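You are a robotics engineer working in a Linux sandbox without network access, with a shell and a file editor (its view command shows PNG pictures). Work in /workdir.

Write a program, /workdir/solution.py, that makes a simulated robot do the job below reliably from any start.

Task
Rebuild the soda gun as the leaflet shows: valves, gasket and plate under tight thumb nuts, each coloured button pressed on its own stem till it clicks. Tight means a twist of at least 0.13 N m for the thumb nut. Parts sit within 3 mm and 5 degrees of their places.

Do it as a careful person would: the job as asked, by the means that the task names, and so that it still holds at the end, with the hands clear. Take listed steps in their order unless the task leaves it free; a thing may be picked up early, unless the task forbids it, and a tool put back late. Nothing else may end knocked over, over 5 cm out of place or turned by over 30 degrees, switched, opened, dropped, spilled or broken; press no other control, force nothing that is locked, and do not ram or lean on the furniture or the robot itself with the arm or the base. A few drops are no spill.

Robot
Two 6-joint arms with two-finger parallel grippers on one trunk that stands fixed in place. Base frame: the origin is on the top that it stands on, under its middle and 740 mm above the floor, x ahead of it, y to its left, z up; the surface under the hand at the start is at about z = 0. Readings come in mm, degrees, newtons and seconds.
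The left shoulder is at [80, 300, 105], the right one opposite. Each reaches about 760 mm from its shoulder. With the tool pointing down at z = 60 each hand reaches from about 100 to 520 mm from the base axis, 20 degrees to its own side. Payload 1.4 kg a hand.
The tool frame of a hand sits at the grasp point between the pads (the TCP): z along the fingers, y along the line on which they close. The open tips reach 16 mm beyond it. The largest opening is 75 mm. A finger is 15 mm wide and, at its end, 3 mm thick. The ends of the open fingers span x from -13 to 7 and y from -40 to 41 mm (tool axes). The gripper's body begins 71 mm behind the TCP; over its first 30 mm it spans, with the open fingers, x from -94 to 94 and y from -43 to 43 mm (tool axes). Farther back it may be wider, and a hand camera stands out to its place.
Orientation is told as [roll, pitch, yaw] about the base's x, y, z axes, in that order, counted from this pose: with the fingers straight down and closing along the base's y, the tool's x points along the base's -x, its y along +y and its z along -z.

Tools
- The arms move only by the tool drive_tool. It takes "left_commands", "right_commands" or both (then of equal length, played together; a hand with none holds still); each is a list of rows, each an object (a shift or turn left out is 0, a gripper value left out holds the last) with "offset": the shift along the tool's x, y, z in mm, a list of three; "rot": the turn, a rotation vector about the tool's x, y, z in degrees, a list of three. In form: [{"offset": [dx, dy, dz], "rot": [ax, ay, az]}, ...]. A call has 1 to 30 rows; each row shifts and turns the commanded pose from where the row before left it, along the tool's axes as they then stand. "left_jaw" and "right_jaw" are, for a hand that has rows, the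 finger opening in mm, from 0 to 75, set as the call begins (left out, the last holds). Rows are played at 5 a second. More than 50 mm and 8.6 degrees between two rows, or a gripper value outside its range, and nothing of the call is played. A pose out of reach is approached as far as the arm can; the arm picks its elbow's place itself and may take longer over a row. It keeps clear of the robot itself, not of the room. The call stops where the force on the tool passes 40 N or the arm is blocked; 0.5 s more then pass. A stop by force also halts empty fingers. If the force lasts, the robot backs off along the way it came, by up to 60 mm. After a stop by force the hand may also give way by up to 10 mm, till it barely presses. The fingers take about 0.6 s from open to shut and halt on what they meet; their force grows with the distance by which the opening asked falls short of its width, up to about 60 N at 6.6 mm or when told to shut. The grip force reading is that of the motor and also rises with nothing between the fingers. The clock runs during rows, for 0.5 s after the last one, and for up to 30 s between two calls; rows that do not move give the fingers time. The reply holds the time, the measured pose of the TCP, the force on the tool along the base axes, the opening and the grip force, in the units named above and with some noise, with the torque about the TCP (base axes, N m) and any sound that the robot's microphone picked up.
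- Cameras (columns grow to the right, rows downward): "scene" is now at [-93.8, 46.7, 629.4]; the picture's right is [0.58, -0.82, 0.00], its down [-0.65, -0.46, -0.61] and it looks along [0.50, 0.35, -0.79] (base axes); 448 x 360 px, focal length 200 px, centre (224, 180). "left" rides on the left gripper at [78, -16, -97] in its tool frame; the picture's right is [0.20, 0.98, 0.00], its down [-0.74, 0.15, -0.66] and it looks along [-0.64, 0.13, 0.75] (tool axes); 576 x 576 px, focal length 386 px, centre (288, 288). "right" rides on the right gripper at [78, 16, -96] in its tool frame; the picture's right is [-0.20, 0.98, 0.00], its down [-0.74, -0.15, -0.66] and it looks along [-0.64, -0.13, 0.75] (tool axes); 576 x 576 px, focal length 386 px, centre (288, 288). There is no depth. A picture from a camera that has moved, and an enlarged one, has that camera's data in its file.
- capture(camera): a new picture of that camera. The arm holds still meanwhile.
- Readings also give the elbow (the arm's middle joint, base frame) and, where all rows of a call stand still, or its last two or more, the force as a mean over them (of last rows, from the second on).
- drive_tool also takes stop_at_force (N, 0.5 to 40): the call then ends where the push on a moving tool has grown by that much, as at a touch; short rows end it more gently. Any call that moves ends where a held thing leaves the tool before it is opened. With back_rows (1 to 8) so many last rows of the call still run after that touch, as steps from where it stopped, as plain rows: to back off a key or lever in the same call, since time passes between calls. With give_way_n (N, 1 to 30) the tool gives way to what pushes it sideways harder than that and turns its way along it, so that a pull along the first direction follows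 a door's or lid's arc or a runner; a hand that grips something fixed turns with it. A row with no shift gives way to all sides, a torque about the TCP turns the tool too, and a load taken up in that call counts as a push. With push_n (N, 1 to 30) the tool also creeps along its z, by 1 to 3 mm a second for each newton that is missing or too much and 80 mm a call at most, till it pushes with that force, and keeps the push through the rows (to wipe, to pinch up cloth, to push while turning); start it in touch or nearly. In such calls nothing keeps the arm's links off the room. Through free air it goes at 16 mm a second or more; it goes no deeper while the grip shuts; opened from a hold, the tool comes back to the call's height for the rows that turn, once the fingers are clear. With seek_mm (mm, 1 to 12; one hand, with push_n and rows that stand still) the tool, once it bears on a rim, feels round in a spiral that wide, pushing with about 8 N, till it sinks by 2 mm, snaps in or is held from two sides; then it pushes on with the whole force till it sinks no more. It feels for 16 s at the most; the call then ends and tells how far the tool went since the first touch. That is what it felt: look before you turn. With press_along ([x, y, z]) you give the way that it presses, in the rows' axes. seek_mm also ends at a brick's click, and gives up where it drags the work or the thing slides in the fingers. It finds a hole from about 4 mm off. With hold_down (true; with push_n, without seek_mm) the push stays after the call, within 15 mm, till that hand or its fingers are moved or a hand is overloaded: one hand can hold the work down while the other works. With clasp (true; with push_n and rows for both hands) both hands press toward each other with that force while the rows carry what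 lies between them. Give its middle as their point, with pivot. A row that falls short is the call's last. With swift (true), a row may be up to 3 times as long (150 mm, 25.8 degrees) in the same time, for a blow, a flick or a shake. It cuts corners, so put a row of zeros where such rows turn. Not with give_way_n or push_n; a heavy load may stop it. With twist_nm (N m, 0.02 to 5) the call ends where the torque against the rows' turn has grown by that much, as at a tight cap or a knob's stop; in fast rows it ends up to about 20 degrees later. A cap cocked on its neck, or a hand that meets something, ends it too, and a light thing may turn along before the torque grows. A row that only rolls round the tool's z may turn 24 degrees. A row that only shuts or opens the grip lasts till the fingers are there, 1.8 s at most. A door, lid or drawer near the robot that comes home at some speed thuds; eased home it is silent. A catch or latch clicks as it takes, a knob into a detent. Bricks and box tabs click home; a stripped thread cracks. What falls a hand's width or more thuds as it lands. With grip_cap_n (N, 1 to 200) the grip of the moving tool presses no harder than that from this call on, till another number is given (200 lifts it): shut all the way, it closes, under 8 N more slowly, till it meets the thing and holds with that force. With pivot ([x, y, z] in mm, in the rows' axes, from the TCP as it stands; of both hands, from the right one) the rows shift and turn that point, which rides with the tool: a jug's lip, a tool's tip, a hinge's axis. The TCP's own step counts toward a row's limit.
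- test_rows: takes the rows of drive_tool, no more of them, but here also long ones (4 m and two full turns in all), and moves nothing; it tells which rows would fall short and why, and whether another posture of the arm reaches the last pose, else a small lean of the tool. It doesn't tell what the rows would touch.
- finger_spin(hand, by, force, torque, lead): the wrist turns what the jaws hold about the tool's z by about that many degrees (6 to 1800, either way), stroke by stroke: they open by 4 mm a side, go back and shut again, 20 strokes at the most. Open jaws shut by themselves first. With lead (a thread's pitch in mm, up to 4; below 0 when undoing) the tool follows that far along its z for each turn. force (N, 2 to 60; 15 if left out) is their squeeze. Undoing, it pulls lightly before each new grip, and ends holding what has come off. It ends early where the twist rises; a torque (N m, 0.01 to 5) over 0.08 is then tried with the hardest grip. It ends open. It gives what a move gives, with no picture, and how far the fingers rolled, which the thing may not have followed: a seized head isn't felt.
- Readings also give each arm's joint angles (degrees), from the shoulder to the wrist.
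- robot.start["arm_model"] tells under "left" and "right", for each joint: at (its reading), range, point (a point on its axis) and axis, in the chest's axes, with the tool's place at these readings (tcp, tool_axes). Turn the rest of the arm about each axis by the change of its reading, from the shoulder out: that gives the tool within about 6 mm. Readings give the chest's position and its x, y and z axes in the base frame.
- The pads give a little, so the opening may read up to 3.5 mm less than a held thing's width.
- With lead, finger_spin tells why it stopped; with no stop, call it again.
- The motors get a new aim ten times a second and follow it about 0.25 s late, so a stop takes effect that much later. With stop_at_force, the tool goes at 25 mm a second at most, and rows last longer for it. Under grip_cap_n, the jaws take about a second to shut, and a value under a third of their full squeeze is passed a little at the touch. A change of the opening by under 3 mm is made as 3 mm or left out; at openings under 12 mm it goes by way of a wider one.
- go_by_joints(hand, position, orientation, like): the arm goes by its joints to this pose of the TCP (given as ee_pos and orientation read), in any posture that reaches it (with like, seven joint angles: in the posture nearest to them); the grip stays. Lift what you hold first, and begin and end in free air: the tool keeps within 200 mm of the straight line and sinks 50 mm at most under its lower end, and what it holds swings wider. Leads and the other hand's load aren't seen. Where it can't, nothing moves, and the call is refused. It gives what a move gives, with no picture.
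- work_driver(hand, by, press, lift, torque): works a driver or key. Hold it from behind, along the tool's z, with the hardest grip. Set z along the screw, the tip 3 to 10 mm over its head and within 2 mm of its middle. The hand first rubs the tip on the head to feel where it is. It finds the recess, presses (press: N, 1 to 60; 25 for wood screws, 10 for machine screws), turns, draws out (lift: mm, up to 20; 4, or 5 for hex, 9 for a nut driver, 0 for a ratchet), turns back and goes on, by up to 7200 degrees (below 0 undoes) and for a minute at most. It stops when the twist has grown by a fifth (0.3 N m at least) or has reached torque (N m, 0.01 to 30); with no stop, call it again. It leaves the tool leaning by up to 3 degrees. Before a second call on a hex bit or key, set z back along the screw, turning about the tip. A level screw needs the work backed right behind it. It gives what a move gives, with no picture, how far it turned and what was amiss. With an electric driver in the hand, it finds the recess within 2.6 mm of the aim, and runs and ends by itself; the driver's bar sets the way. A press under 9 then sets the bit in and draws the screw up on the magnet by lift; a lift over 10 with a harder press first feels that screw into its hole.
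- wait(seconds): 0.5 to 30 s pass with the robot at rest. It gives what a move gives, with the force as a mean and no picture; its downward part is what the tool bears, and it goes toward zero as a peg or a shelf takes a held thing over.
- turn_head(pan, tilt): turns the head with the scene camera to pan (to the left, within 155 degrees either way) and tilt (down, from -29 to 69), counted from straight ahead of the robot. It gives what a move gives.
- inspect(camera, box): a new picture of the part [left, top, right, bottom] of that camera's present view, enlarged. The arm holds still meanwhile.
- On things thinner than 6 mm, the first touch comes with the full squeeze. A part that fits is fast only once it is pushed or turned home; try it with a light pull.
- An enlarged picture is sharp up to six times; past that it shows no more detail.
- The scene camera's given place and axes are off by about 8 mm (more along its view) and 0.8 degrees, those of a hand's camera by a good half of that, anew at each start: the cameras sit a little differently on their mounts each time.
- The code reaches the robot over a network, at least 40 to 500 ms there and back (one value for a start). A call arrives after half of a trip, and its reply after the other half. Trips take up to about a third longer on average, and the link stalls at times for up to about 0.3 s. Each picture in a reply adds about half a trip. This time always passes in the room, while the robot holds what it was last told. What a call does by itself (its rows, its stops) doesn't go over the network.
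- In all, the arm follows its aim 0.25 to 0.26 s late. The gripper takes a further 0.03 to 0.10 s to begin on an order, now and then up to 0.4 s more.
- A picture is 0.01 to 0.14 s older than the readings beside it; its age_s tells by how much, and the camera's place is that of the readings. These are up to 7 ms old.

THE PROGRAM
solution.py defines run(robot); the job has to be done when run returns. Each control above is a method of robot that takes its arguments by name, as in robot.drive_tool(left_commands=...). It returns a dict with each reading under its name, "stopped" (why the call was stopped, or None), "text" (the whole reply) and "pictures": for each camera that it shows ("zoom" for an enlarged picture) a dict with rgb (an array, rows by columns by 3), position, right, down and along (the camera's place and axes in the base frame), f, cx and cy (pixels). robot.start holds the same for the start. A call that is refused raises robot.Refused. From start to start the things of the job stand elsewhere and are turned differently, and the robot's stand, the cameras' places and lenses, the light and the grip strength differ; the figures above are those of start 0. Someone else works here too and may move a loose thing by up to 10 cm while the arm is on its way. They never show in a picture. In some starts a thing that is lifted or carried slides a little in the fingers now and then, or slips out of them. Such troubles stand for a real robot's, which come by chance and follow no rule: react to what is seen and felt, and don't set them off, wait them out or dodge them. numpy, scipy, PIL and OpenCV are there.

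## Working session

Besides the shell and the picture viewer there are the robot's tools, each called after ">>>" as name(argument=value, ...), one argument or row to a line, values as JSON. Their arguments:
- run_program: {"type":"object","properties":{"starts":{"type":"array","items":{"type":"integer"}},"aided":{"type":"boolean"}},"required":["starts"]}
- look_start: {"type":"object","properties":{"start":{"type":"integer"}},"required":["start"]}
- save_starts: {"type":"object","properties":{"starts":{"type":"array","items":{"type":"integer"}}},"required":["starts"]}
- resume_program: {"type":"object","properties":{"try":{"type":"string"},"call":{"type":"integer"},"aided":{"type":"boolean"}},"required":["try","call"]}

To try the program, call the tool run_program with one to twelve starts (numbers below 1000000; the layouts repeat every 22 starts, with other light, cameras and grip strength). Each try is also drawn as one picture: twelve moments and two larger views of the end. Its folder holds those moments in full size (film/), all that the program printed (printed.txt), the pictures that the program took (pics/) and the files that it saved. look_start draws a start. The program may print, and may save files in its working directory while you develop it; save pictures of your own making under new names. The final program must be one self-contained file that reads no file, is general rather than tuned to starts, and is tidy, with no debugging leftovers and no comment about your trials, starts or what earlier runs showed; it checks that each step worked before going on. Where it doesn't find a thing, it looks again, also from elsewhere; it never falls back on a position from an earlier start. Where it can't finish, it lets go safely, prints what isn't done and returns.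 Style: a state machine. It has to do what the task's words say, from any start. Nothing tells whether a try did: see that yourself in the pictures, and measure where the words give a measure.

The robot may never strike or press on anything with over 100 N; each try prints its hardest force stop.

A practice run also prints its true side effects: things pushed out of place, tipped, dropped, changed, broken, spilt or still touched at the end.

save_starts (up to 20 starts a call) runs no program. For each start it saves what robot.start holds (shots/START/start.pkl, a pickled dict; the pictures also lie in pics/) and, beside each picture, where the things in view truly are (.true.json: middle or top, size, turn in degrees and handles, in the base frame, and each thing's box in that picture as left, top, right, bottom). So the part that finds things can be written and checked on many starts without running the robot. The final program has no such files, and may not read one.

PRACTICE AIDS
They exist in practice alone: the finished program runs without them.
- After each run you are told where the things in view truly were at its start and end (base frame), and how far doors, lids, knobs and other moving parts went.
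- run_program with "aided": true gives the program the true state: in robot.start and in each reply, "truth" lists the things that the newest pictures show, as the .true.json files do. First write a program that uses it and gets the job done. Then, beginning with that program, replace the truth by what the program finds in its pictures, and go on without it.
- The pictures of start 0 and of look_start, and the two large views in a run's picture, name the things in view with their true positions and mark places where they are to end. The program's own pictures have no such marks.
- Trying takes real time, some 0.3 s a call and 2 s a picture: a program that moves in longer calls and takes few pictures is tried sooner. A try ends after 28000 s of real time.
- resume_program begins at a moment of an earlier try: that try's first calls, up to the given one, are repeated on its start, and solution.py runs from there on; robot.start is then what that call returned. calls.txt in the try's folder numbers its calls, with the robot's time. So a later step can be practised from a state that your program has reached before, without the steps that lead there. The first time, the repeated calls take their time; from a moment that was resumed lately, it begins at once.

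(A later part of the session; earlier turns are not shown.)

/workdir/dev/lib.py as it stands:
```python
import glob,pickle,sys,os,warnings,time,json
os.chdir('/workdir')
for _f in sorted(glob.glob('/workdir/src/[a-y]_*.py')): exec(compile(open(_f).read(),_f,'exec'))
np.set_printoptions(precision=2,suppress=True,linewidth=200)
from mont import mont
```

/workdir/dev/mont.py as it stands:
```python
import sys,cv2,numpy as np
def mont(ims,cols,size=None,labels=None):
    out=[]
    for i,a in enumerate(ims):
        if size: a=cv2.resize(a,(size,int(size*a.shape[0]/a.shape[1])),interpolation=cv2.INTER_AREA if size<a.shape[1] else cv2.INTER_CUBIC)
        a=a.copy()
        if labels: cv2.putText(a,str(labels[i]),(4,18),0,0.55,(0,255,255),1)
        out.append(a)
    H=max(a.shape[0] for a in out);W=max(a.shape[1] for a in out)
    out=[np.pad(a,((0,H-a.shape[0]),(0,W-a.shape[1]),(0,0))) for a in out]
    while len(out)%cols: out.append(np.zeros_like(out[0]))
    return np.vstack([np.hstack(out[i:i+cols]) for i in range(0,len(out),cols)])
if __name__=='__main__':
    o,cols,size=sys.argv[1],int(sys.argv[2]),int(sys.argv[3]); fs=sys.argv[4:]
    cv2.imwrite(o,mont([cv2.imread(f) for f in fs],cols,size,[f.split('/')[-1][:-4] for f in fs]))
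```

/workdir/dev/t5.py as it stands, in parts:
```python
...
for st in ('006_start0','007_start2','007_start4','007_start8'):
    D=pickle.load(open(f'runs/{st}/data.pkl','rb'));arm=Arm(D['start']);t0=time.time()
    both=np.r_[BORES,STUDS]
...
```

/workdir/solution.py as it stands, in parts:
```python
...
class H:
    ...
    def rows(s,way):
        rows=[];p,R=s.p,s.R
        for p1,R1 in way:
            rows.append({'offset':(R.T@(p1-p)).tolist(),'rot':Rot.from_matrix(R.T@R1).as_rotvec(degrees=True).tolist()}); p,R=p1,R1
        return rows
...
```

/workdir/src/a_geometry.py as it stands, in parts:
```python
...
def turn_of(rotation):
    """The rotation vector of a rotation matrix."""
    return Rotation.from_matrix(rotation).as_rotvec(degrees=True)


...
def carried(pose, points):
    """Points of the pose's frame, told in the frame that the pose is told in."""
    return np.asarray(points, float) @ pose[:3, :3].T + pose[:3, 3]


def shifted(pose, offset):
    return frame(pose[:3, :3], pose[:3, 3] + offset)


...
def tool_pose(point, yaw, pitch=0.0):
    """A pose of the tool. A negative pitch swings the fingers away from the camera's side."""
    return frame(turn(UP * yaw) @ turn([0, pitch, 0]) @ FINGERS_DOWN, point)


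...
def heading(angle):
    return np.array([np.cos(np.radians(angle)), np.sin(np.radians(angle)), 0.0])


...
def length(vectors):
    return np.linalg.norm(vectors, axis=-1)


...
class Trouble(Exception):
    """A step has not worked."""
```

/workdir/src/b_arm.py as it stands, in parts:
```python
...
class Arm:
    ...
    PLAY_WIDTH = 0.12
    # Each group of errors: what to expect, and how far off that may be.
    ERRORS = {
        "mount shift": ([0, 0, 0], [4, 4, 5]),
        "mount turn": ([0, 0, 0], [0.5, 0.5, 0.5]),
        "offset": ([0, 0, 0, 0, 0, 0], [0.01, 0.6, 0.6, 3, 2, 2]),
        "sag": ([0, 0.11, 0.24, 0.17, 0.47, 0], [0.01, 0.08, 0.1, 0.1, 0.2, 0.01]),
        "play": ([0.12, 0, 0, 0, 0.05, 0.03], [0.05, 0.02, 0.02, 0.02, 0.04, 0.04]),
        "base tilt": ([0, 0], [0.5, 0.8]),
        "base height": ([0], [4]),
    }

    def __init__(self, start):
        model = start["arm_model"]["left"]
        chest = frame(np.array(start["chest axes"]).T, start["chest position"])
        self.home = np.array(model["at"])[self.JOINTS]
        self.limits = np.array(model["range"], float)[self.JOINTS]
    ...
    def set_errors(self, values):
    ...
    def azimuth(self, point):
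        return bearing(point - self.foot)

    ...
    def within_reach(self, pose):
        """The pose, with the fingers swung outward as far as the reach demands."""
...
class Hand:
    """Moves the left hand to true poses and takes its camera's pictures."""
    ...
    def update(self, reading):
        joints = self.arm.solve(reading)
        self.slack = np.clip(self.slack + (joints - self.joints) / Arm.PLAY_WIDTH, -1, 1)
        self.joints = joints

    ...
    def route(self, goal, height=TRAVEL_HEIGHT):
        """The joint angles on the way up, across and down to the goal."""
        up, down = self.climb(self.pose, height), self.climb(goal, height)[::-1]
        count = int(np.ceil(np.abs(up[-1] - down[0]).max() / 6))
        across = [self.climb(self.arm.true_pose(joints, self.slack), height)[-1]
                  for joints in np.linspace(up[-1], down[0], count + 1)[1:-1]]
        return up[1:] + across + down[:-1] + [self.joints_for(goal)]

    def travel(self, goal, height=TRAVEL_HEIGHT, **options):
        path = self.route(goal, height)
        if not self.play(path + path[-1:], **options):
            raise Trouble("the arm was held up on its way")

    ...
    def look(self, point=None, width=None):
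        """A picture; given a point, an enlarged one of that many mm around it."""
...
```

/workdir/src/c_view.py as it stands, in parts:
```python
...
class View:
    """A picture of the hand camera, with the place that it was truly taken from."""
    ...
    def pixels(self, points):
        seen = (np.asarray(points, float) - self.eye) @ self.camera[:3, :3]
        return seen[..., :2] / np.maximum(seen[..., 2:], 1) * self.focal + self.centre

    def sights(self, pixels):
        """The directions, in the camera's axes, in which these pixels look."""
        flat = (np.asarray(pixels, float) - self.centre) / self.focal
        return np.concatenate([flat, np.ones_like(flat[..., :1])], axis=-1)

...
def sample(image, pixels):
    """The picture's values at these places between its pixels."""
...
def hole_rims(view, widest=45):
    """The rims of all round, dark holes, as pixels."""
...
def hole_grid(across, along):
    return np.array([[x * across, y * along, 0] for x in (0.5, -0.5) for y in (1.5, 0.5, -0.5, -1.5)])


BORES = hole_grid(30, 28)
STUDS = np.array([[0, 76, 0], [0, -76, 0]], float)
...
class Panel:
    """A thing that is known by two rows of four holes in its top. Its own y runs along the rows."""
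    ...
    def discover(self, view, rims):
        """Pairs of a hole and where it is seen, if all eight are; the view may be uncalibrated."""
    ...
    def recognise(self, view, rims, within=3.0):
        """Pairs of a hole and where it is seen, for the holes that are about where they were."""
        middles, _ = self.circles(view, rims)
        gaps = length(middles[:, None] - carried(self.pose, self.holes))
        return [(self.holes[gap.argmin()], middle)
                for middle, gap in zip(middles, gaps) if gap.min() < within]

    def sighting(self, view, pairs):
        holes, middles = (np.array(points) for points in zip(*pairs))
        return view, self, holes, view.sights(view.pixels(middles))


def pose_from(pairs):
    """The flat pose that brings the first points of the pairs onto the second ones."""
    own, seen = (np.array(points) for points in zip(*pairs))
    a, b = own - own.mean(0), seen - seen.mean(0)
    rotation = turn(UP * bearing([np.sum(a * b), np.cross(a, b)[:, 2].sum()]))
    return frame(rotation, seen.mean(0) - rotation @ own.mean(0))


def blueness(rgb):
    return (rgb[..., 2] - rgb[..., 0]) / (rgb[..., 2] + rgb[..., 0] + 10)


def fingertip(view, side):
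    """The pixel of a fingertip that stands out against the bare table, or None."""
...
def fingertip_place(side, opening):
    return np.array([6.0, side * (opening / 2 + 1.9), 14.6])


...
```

```bash
cd /workdir && python3 - <<'EOF'
s=open('src/c_view.py').read()
s=s.replace("return np.array([6.0, side * (opening / 2 + 1.9), 14.6])","return np.array([4.55, side * (opening / 2 + 1.8) - 0.25, 15.9])")
s=s.replace('"base tilt": ([0, 0], [0.5, 0.8])','"base tilt": ([0, 0], [0.5, 0.8])')
open('src/c_view.py','w').write(s)
EOF
cat > src/e_bench.py <<'EOF'
# ------------------------------------------------------------------------------------- bench

# Places to look over the table from: azimuth and radius from the arm's foot, height, and the
# hand's turn and pitch.
LOOKOUTS = [(0, 290, 145, 0, 0), (-25, 290, 135, 0, 0), (-55, 280, 135, 0, 0),
            (-55, 150, 135, 0, 0), (0, 150, 135, 0, 0), (55, 150, 135, 0, 0),
            (58, 280, 135, 0, 0), (28, 290, 135, 0, 0), (38, 410, 135, 0, -10),
            (14, 400, 135, 0, -10), (-10, 400, 135, 0, -10), (-34, 410, 135, 0, -10),
            (-8, 370, 135, 90, 0), (5, 370, 135, -90, 0)]


class Bench:
    """What stands on the table, as far as the hand camera has seen it."""

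    def __init__(self, hand):
        self.hand, self.arm = hand, hand.arm
        cover = np.r_[BORES, STUDS]
        self.gun = Panel("gun", BORES, 5.3, (60, 180), 66.0, 0.06)
        self.gasket = Panel("gasket", cover, 4.0, (57, 178), 14.5, 0.15)
        self.plate = Panel("plate", cover, 4.0, (57, 178), 16.0, 0.15)
        self.holder = Panel("holder", hole_grid(40, 42), 5.8, (75, 165), 18.0, 0.15)
        self.panels = [self.gun, self.gasket, self.plate, self.holder]

    def lookout(self, azimuth, radius, height, spin, pitch):
        point = self.arm.foot + heading(azimuth) * radius + UP * height
        return self.arm.within_reach(tool_pose(point, azimuth + spin, pitch))

    def facing(self, point, yaw, pitch):
        """A pose from which the point is seen a little beyond the fingertips."""
        pose = tool_pose(point, yaw, pitch)
        return self.arm.within_reach(shifted(pose, -pose[:3, :3] @ [22, -5, 66]))

    def calibrate(self):
        """Looks over the table and calibrates the arm. Returns the pictures."""
        hand, shots, sightings, tips = self.hand, [], [], {-1: [], 1: []}

        def look_from(pose):
            wanted = [side for side in tips if len(tips[side]) < 2]
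            hand.travel(pose, height=130, left_jaw=75 if wanted else 4)
            view = hand.look()
            rims = hole_rims(view)
            shots.append((view, rims))
            for panel in self.panels:
                pairs = panel.discover(view, rims)
                if pairs:
                    panel.pose = pose_from(pairs)
                    sightings.append(panel.sighting(view, pairs))
            for side in wanted:
                place = fingertip_place(side, hand.opening)
                behind = view.pixels(carried(view.tool, place + [-4, 0, -4] * np.array([-2, 0, -2])))
                if blueness(sample(view.rgb, behind)) > 0.08:
                    zoom = hand.look(carried(hand.pose, place), 40)
                    pixel = fingertip(zoom, side)
                    if pixel is not None:
                        tips[side].append((place, zoom.sights(pixel)))

        for place in LOOKOUTS:
            look_from(self.lookout(*place))
        if self.gun.pose is None:
            raise Trouble("the gun is not to be seen")
        middle = self.gun.pose[:3, 3]
        for spin, pitch in ((-100, 0), (-55, 12), (0, -28), (0, 0), (55, 12), (100, -10)):
            look_from(self.facing(middle, self.arm.azimuth(middle) + spin, pitch))
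        known = [panel for panel in self.panels if panel.pose is not None]
        calibrate(self.arm, known, sightings, tips[-1] + tips[1])
        sightings = []
        for view, rims in shots:
            view.place(self.arm)
            for panel in known:
                pairs = panel.recognise(view, rims)
                if len(pairs) >= 3:
                    sightings.append(panel.sighting(view, pairs))
        self.fit = calibrate(self.arm, known, sightings, tips[-1] + tips[1])
        self.tips, self.sightings = tips, sightings
        for view, _ in shots:
            view.place(self.arm)
        return [view for view, _ in shots]


EOF
cat > dev/harness.py <<'EOF'
# ---- dev harness
import pickle, time, os
np.set_printoptions(precision=2,suppress=True,linewidth=220)
LOG=[];VIEWS=[];NCALL=[0];TRUTH=[[]]
class Spy:
    def __init__(s,robot): s.r=robot; s.start=robot.start; s.Refused=robot.Refused
    def __getattr__(s,name):
        f=getattr(s.r,name)
        def call(**k):
            r=f(**k); NCALL[0]+=1
            if 'truth' in r: TRUTH[0]=r['truth']
            LOG.append((NCALL[0],name,k,{a:b for a,b in r.items() if a!='pictures'})); return r
        return call
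_look=Hand.look
def _spylook(self,*a,**k):
    v=_look(self,*a,**k); v.call=NCALL[0]; v.truth=TRUTH[0]; VIEWS.append(v); return v
Hand.look=_spylook
def extra(r): return [l for l in r['text'].split('\n') if not l.startswith(('left_','right_','time','chest','head','left joints allow','stops so far'))]
def show(hand,tag,ref=None):
    r=hand.reply;p=hand.pose
    print(NCALL[0],tag,'t',r['time'],'at',(p[:3,3] if ref is None else p[:3,3]-ref[:3,3]),'' if ref is None else turn_of(p[:3,:3]@ref[:3,:3].T).round(1),'F',r['left_ft_force'],'jaw',r['left_opening'],r['left_gripper_force'],extra(r) or '')
def dump(hand,**more):
    pickle.dump(dict(start={k:v for k,v in hand.start0.items()},values=hand.arm.values,log=LOG,views=[v.__dict__ for v in VIEWS],slack=hand.slack,command=hand.command,**more),open('data.pkl','wb'))
EOF
cat > dev/x1.py <<'EOF'
def run(robot):
    hand=Hand(Spy(robot)); hand.start0=robot.start; b=Bench(hand); t0=time.time()
    try:
        b.calibrate()
        print('calls',NCALL[0],'real',time.time()-t0,[sum(s[1] is p for s in b.sightings) for p in b.panels],[len(t) for t in b.tips.values()],np.median(np.abs(b.fit.fun))*1.48)
        print(hand.arm.values[[0,1,2,3,4,5,7,8,9,10,11,24,25,26]],b.fit.x[27:])
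        ck=dict(call=NCALL[0],slack=hand.slack,command=hand.command)
        g=b.gun.pose[:3,3]
        hand.travel(tool_pose([g[0]+20,g[1]-40,230],0,-35)); hand.look()
    finally:
        dump(hand,panels={p.name:p.pose for p in b.panels},tips=getattr(b,'tips',None),ck=ck)
EOF
cat > dev/build.sh <<'EOF'
#!/bin/bash
cd /workdir; cat src/[a-y]_*.py dev/harness.py "$@" > solution.py; python3 -m py_compile solution.py && rm -rf __pycache__
EOF
chmod +x dev/build.sh; dev/build.sh dev/x1.py
cat > dev/t7.py <<'EOF'
from lib import *
for st in(0,5):
    class R: start=pickle.load(open(f'shots/{st}/start.pkl','rb'))
    h=Hand(R);b=Bench(h);t0=time.time()
    G=[b.lookout(*l) for l in LOOKOUTS]+[b.facing(np.array([360,280,66.]),s,p) for s,p in((-100, 0), (-55, 12), (0, -28), (0, 0), (55, 12), (100, -10))]
    for g in G:
        path=h.route(g,130);rows=h.rows(path);z=[h.arm.pose(q)[2,3] for _,q in rows];print(g[:3,3].round(),round(np.degrees(np.arccos(-g[2,2]))),len(rows),round(min(z)),round(max(z)),end=' | ');h.joints=h.command=path[-1]
    print(time.time()-t0)
EOF
OMP_NUM_THREADS=1 python3 dev/t7.py
```

```text
[350. 300. 145.] 0 4 133 148 | [323. 177. 135.] 0 5 138 146 | [221.  71. 135.] 0 6 138 138 | [146. 177. 135.] 0 5 137 145 | [210. 300. 135.] 0 10 137 137 | [146. 423. 135.] 0 10 137 137 | [208. 537. 135.] 0 5 138 145 | [316. 436. 135.] 0 5 138 138 | [383. 552. 135.] 10 5 139 142 | [448. 397. 135.] 10 5 139 140 | [454. 230. 135.] 10 4 139 139 | [400.  71. 135.] 10 4 139 140 | [426. 248. 135.] 0 28 139 141 | [429. 332. 135.] 0 28 139 139 | [361. 257. 132.] 0 4 136 140 | [384. 254. 126.] 10 9 129 137 | [348. 285. 135.] 28 15 133 139 | [382. 285. 132.] 0 7 135 141 | [376. 312. 126.] 10 8 129 134 | [353. 289. 135.] 10 11 133 138 | 0.410381555557251
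[350. 300. 145.] 0 12 134 148 | [323. 177. 135.] 0 5 138 146 | [221.  71. 135.] 0 5 138 138 | [146. 177. 135.] 0 5 137 145 | [210. 300. 135.] 0 10 137 137 | [146. 423. 135.] 0 10 137 137 | [208. 537. 135.] 0 5 138 145 | [316. 436. 135.] 0 6 138 138 | [383. 552. 135.] 10 5 139 142 | [448. 397. 135.] 10 4 139 140 | [454. 230. 135.] 10 5 139 139 | [400.  71. 135.] 10 5 139 140 | [426. 248. 135.] 0 28 139 141 | [429. 332. 135.] 0 28 139 139 | [361. 257. 132.] 0 4 136 140 | [384. 254. 126.] 10 9 129 137 | [348. 285. 135.] 28 15 133 139 | [382. 285. 132.] 0 7 135 141 | [376. 312. 126.] 10 8 129 134 | [353. 289. 135.] 10 11 133 138 | 0.4176497459411621
```

>>> run_program(
  starts=[0,1,2,4,5,6,8,17],
  aided=true,
)

```text
start 0: the program ran to its end; ended at 75 s after 46 calls; force stops 0; side effects: none; picture: runs/009_start0/film.png
truly, at the start (base frame, mm): valve spool middle [417.0, 306.0, 19.0], turned 62.0 degrees; valve spool middle [502.0, 554.0, 19.0], turned 111.0 degrees; valve spool middle [485.0, 513.0, 19.0], turned -64.0 degrees; gun gasket middle [475.0, 329.0, 13.0], turned -89.0 degrees; button plate middle [458.0, 100.0, 14.0], turned -87.0 degrees; thumb nut middle [218.0, 182.0, 10.0], turned 172.0 degrees; bar torch middle [398.0, -389.0, 54.0], turned -30.0 degrees; snuffer lid middle [475.0, -245.0, 35.0], turned -90.0 degrees; serving slate middle [360.0, -225.0, 9.0], turned -90.0 degrees; gasket rest middle [475.0, 329.0, 6.0], turned -89.0 degrees; brass chimney middle [255.0, -255.0, 14.0], turned -90.0 degrees; valve holder middle [370.0, 495.0, 9.0], turned -90.0 degrees; rim seal middle [255.0, -155.0, 6.0], turned -90.0 degrees; soda gun leaflet middle [632.0, 274.0, 133.0], turned -90.0 degrees; smoke top middle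 [475.0, -105.0, 18.0], turned -90.0 degrees; plate rest middle [458.0, 100.0, 6.0], turned -87.0 degrees
truly, at the end (base frame, mm): gun gasket middle [475.0, 329.0, 13.0], turned -89.0 degrees; button plate middle [458.0, 100.0, 14.0], turned -87.0 degrees; thumb nut middle [218.0, 182.0, 10.0], turned 172.0 degrees; purple button middle [271.0, 214.0, 7.0], turned 10.0 degrees; bar torch middle [398.0, -389.0, 54.0], turned -30.0 degrees; snuffer lid middle [475.0, -245.0, 35.0], turned -90.0 degrees; serving slate middle [360.0, -225.0, 9.0], turned -90.0 degrees; brass chimney middle [255.0, -255.0, 14.0], turned -90.0 degrees; rim seal middle [255.0, -155.0, 6.0], turned -90.0 degrees; smoke top middle [475.0, -105.0, 18.0], turned -90.0 degrees; smoker leaflet middle [629.0, -225.0, 133.0], turned -90.0 degrees; gasket rest middle [475.0, 329.0, 6.0], turned -89.0 degrees; ice block middle [380.0, -45.0, 22.0], turned -78.0 degrees; ice dish middle [380.0, -45.0, 5.0], turned -90.0 degrees; soda gun leaflet middle [632.0, 274.0, 133.0], turned -90.0 degrees; rocks glass middle [270.0, -45.0, 42.0], turned -90.0 degrees
calls 44 real 72.22331595420837 [11, 13, 9, 9] [2, 2] 0.46852046395852387
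[ 1.81 -2.17 -8.68 -0.5  -0.49 -0.22  0.04 -0.73 -0.53  0.81  0.53  0.07 -0.69 -5.59] [ 363.13  282.01    0.15  478.15  331.16 -179.01  462.09  102.39    3.    372.56  497.1    90.18]

start 1: the program ran to its end; ended at 64 s after 51 calls; force stops 0; side effects: none; picture: runs/009_start1/film.png
truly, at the start (base frame, mm): valve spool middle [480.0, 454.0, 19.0], turned 5.0 degrees; gun gasket middle [466.0, 322.0, 13.0], turned -85.0 degrees; button plate middle [472.0, 72.0, 14.0], turned -92.0 degrees; green button middle [443.0, 205.0, 7.0], turned -11.0 degrees; bar torch middle [398.0, -389.0, 54.0], turned -30.0 degrees; gasket rest middle [466.0, 322.0, 6.0], turned -85.0 degrees; snuffer lid middle [475.0, -245.0, 35.0], turned -90.0 degrees; serving slate middle [360.0, -225.0, 9.0], turned -90.0 degrees; brass chimney middle [255.0, -255.0, 14.0], turned -90.0 degrees; soda gun leaflet middle [624.0, 281.0, 133.0], turned -89.0 degrees; valve holder middle [370.0, 495.0, 9.0], turned -90.0 degrees; rim seal middle [255.0, -155.0, 6.0], turned -90.0 degrees; smoke top middle [475.0, -105.0, 18.0], turned -90.0 degrees; smoker leaflet middle [629.0, -225.0, 133.0], turned -90.0 degrees; plate rest middle [472.0, 72.0, 6.0], turned -92.0 degrees; ice block middle [380.0, -45.0, 22.0], turned -78.0 degrees
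truly, at the end (base frame, mm): valve spool middle [480.0, 454.0, 19.0], turned 5.0 degrees; gun gasket middle [466.0, 322.0, 13.0], turned -85.0 degrees; button plate middle [472.0, 72.0, 14.0], turned -92.0 degrees; bar torch middle [398.0, -389.0, 54.0], turned -30.0 degrees; snuffer lid middle [475.0, -245.0, 35.0], turned -90.0 degrees; serving slate middle [360.0, -225.0, 9.0], turned -90.0 degrees; brass chimney middle [255.0, -255.0, 14.0], turned -90.0 degrees; rim seal middle [255.0, -155.0, 6.0], turned -90.0 degrees; smoke top middle [475.0, -105.0, 18.0], turned -90.0 degrees; smoker leaflet middle [629.0, -225.0, 133.0], turned -90.0 degrees; gasket rest middle [466.0, 322.0, 6.0], turned -85.0 degrees; ice block middle [380.0, -45.0, 22.0], turned -78.0 degrees; ice dish middle [380.0, -45.0, 5.0], turned -90.0 degrees; soda gun leaflet middle [624.0, 281.0, 133.0], turned -89.0 degrees; rocks glass middle [270.0, -45.0, 42.0], turned -90.0 degrees; valve holder middle [370.0, 495.0, 9.0], turned -90.0 degrees
calls 49 real 73.42847084999084 [11, 14, 7, 0] [2, 2] 0.48710237054019223
[  7.03   0.88  -2.63   0.43  -0.29   0.23   0.52  -1.7    4.54  -1.49  -2.57   0.07  -0.89 -10.47] [ 344.59  276.5    -0.42  450.48  317.4  -175.59  454.86   68.11   -2.37]

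start 2: the program ran to its end; ended at 63 s after 48 calls; force stops 0; side effects: none; picture: runs/009_start2/film.png
truly, at the start (base frame, mm): valve spool middle [425.0, 409.0, 19.0], turned 112.0 degrees; valve spool middle [502.0, 499.0, 19.0], turned 169.0 degrees; gun gasket middle [480.0, 310.0, 13.0], turned -89.0 degrees; button plate middle [477.0, 89.0, 14.0], turned -83.0 degrees; thumb nut middle [119.0, 55.0, 10.0], turned 78.0 degrees; bar torch middle [398.0, -389.0, 54.0], turned -30.0 degrees; snuffer lid middle [475.0, -245.0, 35.0], turned -90.0 degrees; serving slate middle [360.0, -225.0, 9.0], turned -90.0 degrees; gasket rest middle [480.0, 310.0, 6.0], turned -89.0 degrees; brass chimney middle [255.0, -255.0, 14.0], turned -90.0 degrees; valve holder middle [370.0, 495.0, 9.0], turned -90.0 degrees; soda gun leaflet middle [629.0, 280.0, 133.0], turned -90.0 degrees; rim seal middle [255.0, -155.0, 6.0], turned -90.0 degrees; smoke top middle [475.0, -105.0, 18.0], turned -90.0 degrees; smoker leaflet middle [629.0, -225.0, 133.0], turned -90.0 degrees; ice block middle [380.0, -45.0, 22.0], turned -78.0 degrees
truly, at the end (base frame, mm): valve spool middle [425.0, 409.0, 19.0], turned 112.0 degrees; gun gasket middle [480.0, 310.0, 13.0], turned -89.0 degrees; button plate middle [477.0, 89.0, 14.0], turned -83.0 degrees; thumb nut middle [119.0, 55.0, 10.0], turned 78.0 degrees; yellow button middle [296.0, 112.0, 7.0], turned -93.0 degrees; bar torch middle [398.0, -389.0, 54.0], turned -30.0 degrees; snuffer lid middle [475.0, -245.0, 35.0], turned -90.0 degrees; serving slate middle [360.0, -225.0, 9.0], turned -90.0 degrees; brass chimney middle [255.0, -255.0, 14.0], turned -90.0 degrees; rim seal middle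 [255.0, -155.0, 6.0], turned -90.0 degrees; smoke top middle [475.0, -105.0, 18.0], turned -90.0 degrees; smoker leaflet middle [629.0, -225.0, 133.0], turned -90.0 degrees; gasket rest middle [480.0, 310.0, 6.0], turned -89.0 degrees; ice block middle [380.0, -45.0, 22.0], turned -78.0 degrees; ice dish middle [380.0, -45.0, 5.0], turned -90.0 degrees; soda gun leaflet middle [629.0, 280.0, 133.0], turned -90.0 degrees
calls 46 real 69.1508116722107 [11, 13, 8, 7] [2, 2] 0.45866135536429137
[-4.48  3.64  1.14 -0.19 -0.11  0.01  0.27 -0.97 -2.76  0.97  1.24 -0.13 -0.88 -4.92] [ 372.82  282.39    0.36  492.9   313.   -178.44  490.56   92.75 -172.4   381.64  497.82   90.33]

start 4: the program ran to its end; ended at 70 s after 47 calls; force stops 0; side effects: none; picture: runs/009_start4/film.png
truly, at the start (base frame, mm): valve spool middle [423.0, 415.0, 19.0], turned -103.0 degrees; valve spool middle [485.0, 463.0, 19.0], turned 137.0 degrees; gun gasket middle [475.0, 340.0, 13.0], turned -90.0 degrees; button plate middle [464.0, 129.0, 14.0], turned -88.0 degrees; thumb nut middle [419.0, 335.0, 10.0], turned -7.0 degrees; bar torch middle [398.0, -389.0, 54.0], turned -30.0 degrees; snuffer lid middle [475.0, -245.0, 35.0], turned -90.0 degrees; serving slate middle [360.0, -225.0, 9.0], turned -90.0 degrees; gasket rest middle [475.0, 340.0, 6.0], turned -90.0 degrees; brass chimney middle [255.0, -255.0, 14.0], turned -90.0 degrees; plate rest middle [464.0, 129.0, 6.0], turned -88.0 degrees; valve holder middle [370.0, 495.0, 9.0], turned -90.0 degrees; soda gun leaflet middle [629.0, 280.0, 133.0], turned -90.0 degrees; rim seal middle [255.0, -155.0, 6.0], turned -90.0 degrees; smoke top middle [475.0, -105.0, 18.0], turned -90.0 degrees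; smoker leaflet middle [629.0, -225.0, 133.0], turned -90.0 degrees
truly, at the end (base frame, mm): valve spool middle [275.0, 206.0, 19.0], turned -40.0 degrees; valve spool middle [485.0, 463.0, 19.0], turned 137.0 degrees; gun gasket middle [475.0, 340.0, 13.0], turned -90.0 degrees; button plate middle [464.0, 129.0, 14.0], turned -88.0 degrees; thumb nut middle [234.0, 208.0, 10.0], turned 36.0 degrees; thumb nut middle [419.0, 335.0, 10.0], turned -7.0 degrees; brown button middle [264.0, 122.0, 7.0], turned -148.0 degrees; bar torch middle [398.0, -389.0, 54.0], turned -30.0 degrees; snuffer lid middle [475.0, -245.0, 35.0], turned -90.0 degrees; serving slate middle [360.0, -225.0, 9.0], turned -90.0 degrees; brass chimney middle [255.0, -255.0, 14.0], turned -90.0 degrees; rim seal middle [255.0, -155.0, 6.0], turned -90.0 degrees; smoke top middle [475.0, -105.0, 18.0], turned -90.0 degrees; smoker leaflet middle [629.0, -225.0, 133.0], turned -90.0 degrees; gasket rest middle [475.0, 340.0, 6.0], turned -90.0 degrees; ice block middle [380.0, -45.0, 22.0], turned -78.0 degrees
calls 45 real 70.81280374526978 [11, 13, 10, 9] [2, 2] 0.4860570635702406
[-0.12 -9.51 -5.24  0.74  0.25 -0.28  0.01 -0.76  0.3   1.7  -1.82 -0.04 -0.84 -6.51] [ 359.2   285.43    0.56  473.65  346.81 -179.41  464.36  136.18    2.24  367.07  500.8    90.64]

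start 5: the program ran to its end; ended at 67 s after 48 calls; force stops 0; side effects: none; picture: runs/009_start5/film.png
truly, at the start (base frame, mm): valve spool middle [232.0, 482.0, 19.0], turned -26.0 degrees; valve spool middle [318.0, 580.0, 19.0], turned 152.0 degrees; valve spool middle [444.0, 608.0, 19.0], turned 9.0 degrees; gun gasket middle [453.0, 337.0, 13.0], turned -85.0 degrees; button plate middle [470.0, 127.0, 14.0], turned -96.0 degrees; green button middle [365.0, 606.0, 7.0], turned 117.0 degrees; bar torch middle [398.0, -389.0, 54.0], turned -30.0 degrees; snuffer lid middle [475.0, -245.0, 35.0], turned -90.0 degrees; serving slate middle [360.0, -225.0, 9.0], turned -90.0 degrees; brass chimney middle [255.0, -255.0, 14.0], turned -90.0 degrees; rim seal middle [255.0, -155.0, 6.0], turned -90.0 degrees; smoke top middle [475.0, -105.0, 18.0], turned -90.0 degrees; smoker leaflet middle [629.0, -225.0, 133.0], turned -90.0 degrees; valve holder middle [370.0, 495.0, 9.0], turned -90.0 degrees; ice block middle [380.0, -45.0, 22.0], turned -78.0 degrees; ice dish middle [380.0, -45.0, 5.0], turned -90.0 degrees
truly, at the end (base frame, mm): gun gasket middle [453.0, 337.0, 13.0], turned -85.0 degrees; button plate middle [470.0, 127.0, 14.0], turned -96.0 degrees; bar torch middle [398.0, -389.0, 54.0], turned -30.0 degrees; snuffer lid middle [475.0, -245.0, 35.0], turned -90.0 degrees; serving slate middle [360.0, -225.0, 9.0], turned -90.0 degrees; brass chimney middle [255.0, -255.0, 14.0], turned -90.0 degrees; rim seal middle [255.0, -155.0, 6.0], turned -90.0 degrees; smoke top middle [475.0, -105.0, 18.0], turned -90.0 degrees; smoker leaflet middle [629.0, -225.0, 133.0], turned -90.0 degrees; gasket rest middle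 [453.0, 337.0, 6.0], turned -85.0 degrees; ice block middle [380.0, -45.0, 22.0], turned -78.0 degrees; ice dish middle [380.0, -45.0, 5.0], turned -90.0 degrees; soda gun leaflet middle [623.0, 307.0, 133.0], turned -90.0 degrees; rocks glass middle [270.0, -45.0, 42.0], turned -90.0 degrees; valve holder middle [370.0, 495.0, 9.0], turned -90.0 degrees
calls 46 real 77.35762023925781 [11, 13, 8, 0] [2, 2] 0.5271686849088679
[-3.85  1.61  3.24  0.48  0.29 -0.17  0.44 -0.2  -0.72  1.49 -1.65 -0.02 -1.05 -3.04] [   360.33    284.94      0.38    452.75    342.68   -174.81    471.75    133.44    174.91  14706.73 188823.45 102453.61]

start 6: the program ran to its end; ended at 84 s after 47 calls; force stops 0; side effects: none; picture: runs/009_start6/film.png
truly, at the start (base frame, mm): valve spool middle [373.0, 571.0, 19.0], turned -86.0 degrees; valve spool middle [354.0, 463.0, 24.0], turned -59.0 degrees; valve spool middle [286.0, 587.0, 19.0], turned 50.0 degrees; valve spool middle [572.0, 529.0, 19.0], turned 101.0 degrees; valve spool middle [443.0, 601.0, 19.0], turned 9.0 degrees; gun gasket middle [490.0, 286.0, 13.0], turned -90.0 degrees; button plate middle [487.0, 91.0, 14.0], turned -91.0 degrees; thumb nut middle [143.0, 306.0, 10.0], turned 28.0 degrees; bar torch middle [398.0, -389.0, 54.0], turned -30.0 degrees; snuffer lid middle [475.0, -245.0, 35.0], turned -90.0 degrees; serving slate middle [360.0, -225.0, 9.0], turned -90.0 degrees; brass chimney middle [255.0, -255.0, 14.0], turned -90.0 degrees; smoke top middle [475.0, -105.0, 18.0], turned -90.0 degrees; rim seal middle [255.0, -155.0, 6.0], turned -90.0 degrees; smoker leaflet middle [629.0, -225.0, 133.0], turned -90.0 degrees; valve holder middle [375.0, 483.0, 9.0], turned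 -91.0 degrees
truly, at the end (base frame, mm): valve spool middle [572.0, 529.0, 19.0], turned 101.0 degrees; gun gasket middle [490.0, 286.0, 13.0], turned -90.0 degrees; button plate middle [487.0, 91.0, 14.0], turned -91.0 degrees; bar torch middle [398.0, -389.0, 54.0], turned -30.0 degrees; snuffer lid middle [475.0, -245.0, 35.0], turned -90.0 degrees; serving slate middle [360.0, -225.0, 9.0], turned -90.0 degrees; brass chimney middle [255.0, -255.0, 14.0], turned -90.0 degrees; smoke top middle [475.0, -105.0, 18.0], turned -90.0 degrees; rim seal middle [255.0, -155.0, 6.0], turned -90.0 degrees; smoker leaflet middle [629.0, -225.0, 133.0], turned -90.0 degrees; gasket rest middle [490.0, 286.0, 6.0], turned -90.0 degrees; ice block middle [380.0, -45.0, 22.0], turned -78.0 degrees; ice dish middle [380.0, -45.0, 5.0], turned -90.0 degrees; soda gun leaflet middle [633.0, 260.0, 133.0], turned -90.0 degrees; rocks glass middle [270.0, -45.0, 42.0], turned -90.0 degrees; valve holder middle [375.0, 483.0, 9.0], turned -91.0 degrees
calls 45 real 83.96127724647522 [10, 12, 8, 0] [2, 2] 0.503092929258534
[ 4.72  3.88 -3.21 -0.1  -0.25 -0.09 -0.06 -0.62  0.08 -0.21 -2.48  0.06 -0.68 -5.2 ] [ 359.4   281.      0.01  489.46  286.76 -179.72  486.41   92.4   179.42]

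start 8: the program ran to its end; ended at 80 s after 51 calls; force stops 0; side effects: none; picture: runs/009_start8/film.png
truly, at the start (base frame, mm): valve spool middle [401.0, 430.0, 19.0], turned -107.0 degrees; valve spool middle [410.0, 270.0, 19.0], turned 130.0 degrees; gun gasket middle [475.0, 340.0, 13.0], turned -90.0 degrees; button plate middle [477.0, 102.0, 14.0], turned -86.0 degrees; thumb nut middle [324.0, 142.0, 10.0], turned 152.0 degrees; thumb nut middle [118.0, 185.0, 10.0], turned -172.0 degrees; bar torch middle [398.0, -389.0, 54.0], turned -30.0 degrees; snuffer lid middle [475.0, -245.0, 35.0], turned -90.0 degrees; serving slate middle [360.0, -225.0, 9.0], turned -90.0 degrees; gasket rest middle [475.0, 340.0, 6.0], turned -90.0 degrees; brass chimney middle [255.0, -255.0, 14.0], turned -90.0 degrees; soda gun leaflet middle [627.0, 280.0, 133.0], turned -91.0 degrees; valve holder middle [370.0, 495.0, 9.0], turned -90.0 degrees; rim seal middle [255.0, -155.0, 6.0], turned -90.0 degrees; smoke top middle [475.0, -105.0, 18.0], turned -90.0 degrees; plate rest middle [477.0, 102.0, 6.0], turned -86.0 degrees
truly, at the end (base frame, mm): gun gasket middle [475.0, 340.0, 13.0], turned -90.0 degrees; button plate middle [477.0, 102.0, 14.0], turned -86.0 degrees; thumb nut middle [324.0, 142.0, 10.0], turned 152.0 degrees; thumb nut middle [118.0, 185.0, 10.0], turned -172.0 degrees; bar torch middle [398.0, -389.0, 54.0], turned -30.0 degrees; snuffer lid middle [475.0, -245.0, 35.0], turned -90.0 degrees; serving slate middle [360.0, -225.0, 9.0], turned -90.0 degrees; brass chimney middle [255.0, -255.0, 14.0], turned -90.0 degrees; rim seal middle [255.0, -155.0, 6.0], turned -90.0 degrees; smoke top middle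 [475.0, -105.0, 18.0], turned -90.0 degrees; smoker leaflet middle [629.0, -225.0, 133.0], turned -90.0 degrees; gasket rest middle [475.0, 340.0, 6.0], turned -90.0 degrees; ice block middle [380.0, -45.0, 22.0], turned -78.0 degrees; ice dish middle [380.0, -45.0, 5.0], turned -90.0 degrees; soda gun leaflet middle [627.0, 280.0, 133.0], turned -91.0 degrees; rocks glass middle [270.0, -45.0, 42.0], turned -90.0 degrees
calls 49 real 79.01235747337341 [11, 13, 8, 0] [2, 2] 0.4431091926050786
[-3.16 -3.   -0.6   0.08  0.1  -0.09 -0.18 -0.77  1.8   0.61 -2.21 -0.01 -0.77 -6.59] [ 351.39  282.79    0.21  466.13  343.25 -179.79  469.61  106.01 -175.46]

start 17: the program ran to its end; ended at 81 s after 51 calls; force stops 0; side effects: none; picture: runs/009_start17/film.png
truly, at the start (base frame, mm): valve spool middle [365.0, 360.0, 19.0], turned 93.0 degrees; valve spool middle [372.0, 230.0, 5.0], turned 91.0 degrees; gun gasket middle [416.0, 330.0, 13.0], turned -89.0 degrees; button plate middle [419.0, 134.0, 14.0], turned -86.0 degrees; thumb nut middle [105.0, 136.0, 10.0], turned -153.0 degrees; snuffer lid middle [425.0, -245.0, 35.0], turned -90.0 degrees; gasket rest middle [416.0, 330.0, 6.0], turned -89.0 degrees; bar torch middle [348.0, -389.0, 54.0], turned -30.0 degrees; serving slate middle [310.0, -225.0, 9.0], turned -90.0 degrees; soda gun leaflet middle [579.0, 280.0, 133.0], turned -90.0 degrees; smoker leaflet middle [579.0, -225.0, 133.0], turned -90.0 degrees; plate rest middle [419.0, 134.0, 6.0], turned -86.0 degrees; smoke top middle [425.0, -105.0, 18.0], turned -90.0 degrees; brass chimney middle [205.0, -255.0, 14.0], turned -90.0 degrees; valve holder middle [337.0, 498.0, 9.0], turned -94.0 degrees; rim seal middle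 [205.0, -155.0, 6.0], turned -90.0 degrees
truly, at the end (base frame, mm): valve spool middle [365.0, 360.0, 19.0], turned 93.0 degrees; gun gasket middle [416.0, 330.0, 13.0], turned -89.0 degrees; button plate middle [419.0, 134.0, 14.0], turned -86.0 degrees; thumb nut middle [105.0, 136.0, 10.0], turned -153.0 degrees; snuffer lid middle [425.0, -245.0, 35.0], turned -90.0 degrees; bar torch middle [348.0, -389.0, 54.0], turned -30.0 degrees; serving slate middle [310.0, -225.0, 9.0], turned -90.0 degrees; smoker leaflet middle [579.0, -225.0, 133.0], turned -90.0 degrees; smoke top middle [425.0, -105.0, 18.0], turned -90.0 degrees; brass chimney middle [205.0, -255.0, 14.0], turned -90.0 degrees; gasket rest middle [416.0, 330.0, 6.0], turned -89.0 degrees; rim seal middle [205.0, -155.0, 6.0], turned -90.0 degrees; ice block middle [330.0, -45.0, 22.0], turned -78.0 degrees; ice dish middle [330.0, -45.0, 5.0], turned -90.0 degrees; soda gun leaflet middle [579.0, 280.0, 133.0], turned -90.0 degrees; rocks glass middle [220.0, -45.0, 42.0], turned -90.0 degrees
calls 49 real 82.813556432724 [12, 14, 9, 0] [2, 2] 0.43339033488752493
[ -3.51   3.15  -0.4   -0.06   0.37  -0.25   0.75  -2.07   5.71  -1.86   5.04  -0.18  -1.06 -13.14] [291.49 272.83 179.2  398.79 321.9    0.17 398.59 125.18   3.69]
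```

```bash
cd /workdir && cat > dev/data.py <<'EOF'
from lib import *
def load(path):
    D=pickle.load(open(path+'/data.pkl','rb'));arm=Arm(D['start']);arm.set_errors(D['values']);V=[]
    for d in D['views']:
        v=View.__new__(View);v.__dict__.update(d);v.place(arm);V.append(v)
    return D,arm,V
def things(V):
    T=[]
    for v in V:
        for t in v.truth:
            if not any(u['name']==t['name'] and length(np.subtract(u['centre'],t['centre']))<3 for u in T): T.append(t)
    return T
EOF
cat > dev/t8.py <<'EOF'
from data import *
for p in sorted(glob.glob('runs/009_*')):
    D,arm,V=load(p);T=things(V)
    P=[t for t in T if t['name'] in('valve spool','thumb nut') or t['name'].endswith(' button')]
    print(p,len(P),' '.join('%s(%d,%d%s)'%(t['name'][:3],*t['centre'][:2],'' if t['tilt']==0 and t['centre'][2] in(7,10,19) else ',z%d t%d'%(t['centre'][2],t['tilt'])) for t in sorted(P,key=lambda t:t['name'])))
EOF
OMP_NUM_THREADS=1 python3 dev/t8.py
```

```text
runs/009_start0 18 blu(209,75) bro(182,113) gre(253,28) ora(471,570) pur(271,214) red(332,21) thu(218,182) thu(233,289) val(417,306) val(502,554) val(485,513) val(141,223) val(412,589) val(196,496) val(166,494) val(240,532) whi(271,359) yel(295,259)
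runs/009_start1 18 blu(135,342) bro(220,380) gre(443,205) ora(233,596) pur(158,122) red(152,199) thu(290,245) thu(234,273) val(481,534) val(307,189) val(480,454) val(271,142) val(275,187) val(246,224) val(187,339) val(333,574) whi(168,258) yel(314,60)
runs/009_start17 18 blu(230,147) bro(201,210) gre(160,455) ora(359,570) pur(150,84) red(192,81) thu(105,136) thu(342,142) val(365,360) val(372,230,z5 t90) val(247,287) val(199,370) val(199,407) val(231,396) val(178,534) val(359,516,z24 t0) whi(212,537) yel(285,75)
runs/009_start2 17 blu(367,39) bro(215,409) gre(208,345) pur(203,150) red(251,85) thu(119,55) thu(404,154) val(290,385) val(425,409) val(502,499) val(264,240) val(204,294) val(172,336) val(269,328) val(243,631) whi(126,517) yel(296,112)
runs/009_start4 18 blu(197,377) bro(264,122) gre(278,411) ora(237,403) pur(226,274) red(132,226) thu(419,335) thu(234,208) val(423,415) val(306,292) val(275,206) val(215,321) val(424,598) val(209,485) val(297,585) val(485,463) whi(210,52) yel(272,245)
runs/009_start5 18 blu(194,66) bro(273,34) gre(365,606) ora(115,445) pur(269,258) red(203,380) thu(289,141) thu(224,302) val(500,489) val(283,201) val(227,229) val(255,436) val(232,482) val(207,339) val(444,608) val(318,580) whi(299,374) yel(238,167)
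runs/009_start6 17 blu(368,71) bro(285,60) ora(103,466) pur(226,266) red(155,240) thu(143,306) thu(406,155) val(354,463,z24 t0) val(572,529) val(288,408) val(258,249) val(373,571) val(266,345) val(443,601) val(286,587) whi(252,408) yel(290,289)
runs/009_start8 18 blu(301,60) bro(278,182) gre(480,531) ora(277,304) pur(155,335) red(305,428) thu(324,142) thu(118,185) val(401,430) val(410,270) val(288,255) val(195,272) val(239,305) val(298,594) val(348,607) val(451,566) whi(170,408) yel(248,267)
```

```bash
cd /workdir && cat > dev/t9.py <<'EOF'
from data import *
D,arm,V=load(sys.argv[1]);W=[v for v in V if v.focal<400]
cv2.imwrite('out/a.png',mont([v.rgb[:470,:,::-1] for v in W[:14]+W[-1:]],5,400,[v.call for v in W[:14]+W[-1:]]))
EOF
OMP_NUM_THREADS=1 python3 dev/t9.py runs/009_start17
```

```text
(no output)
```

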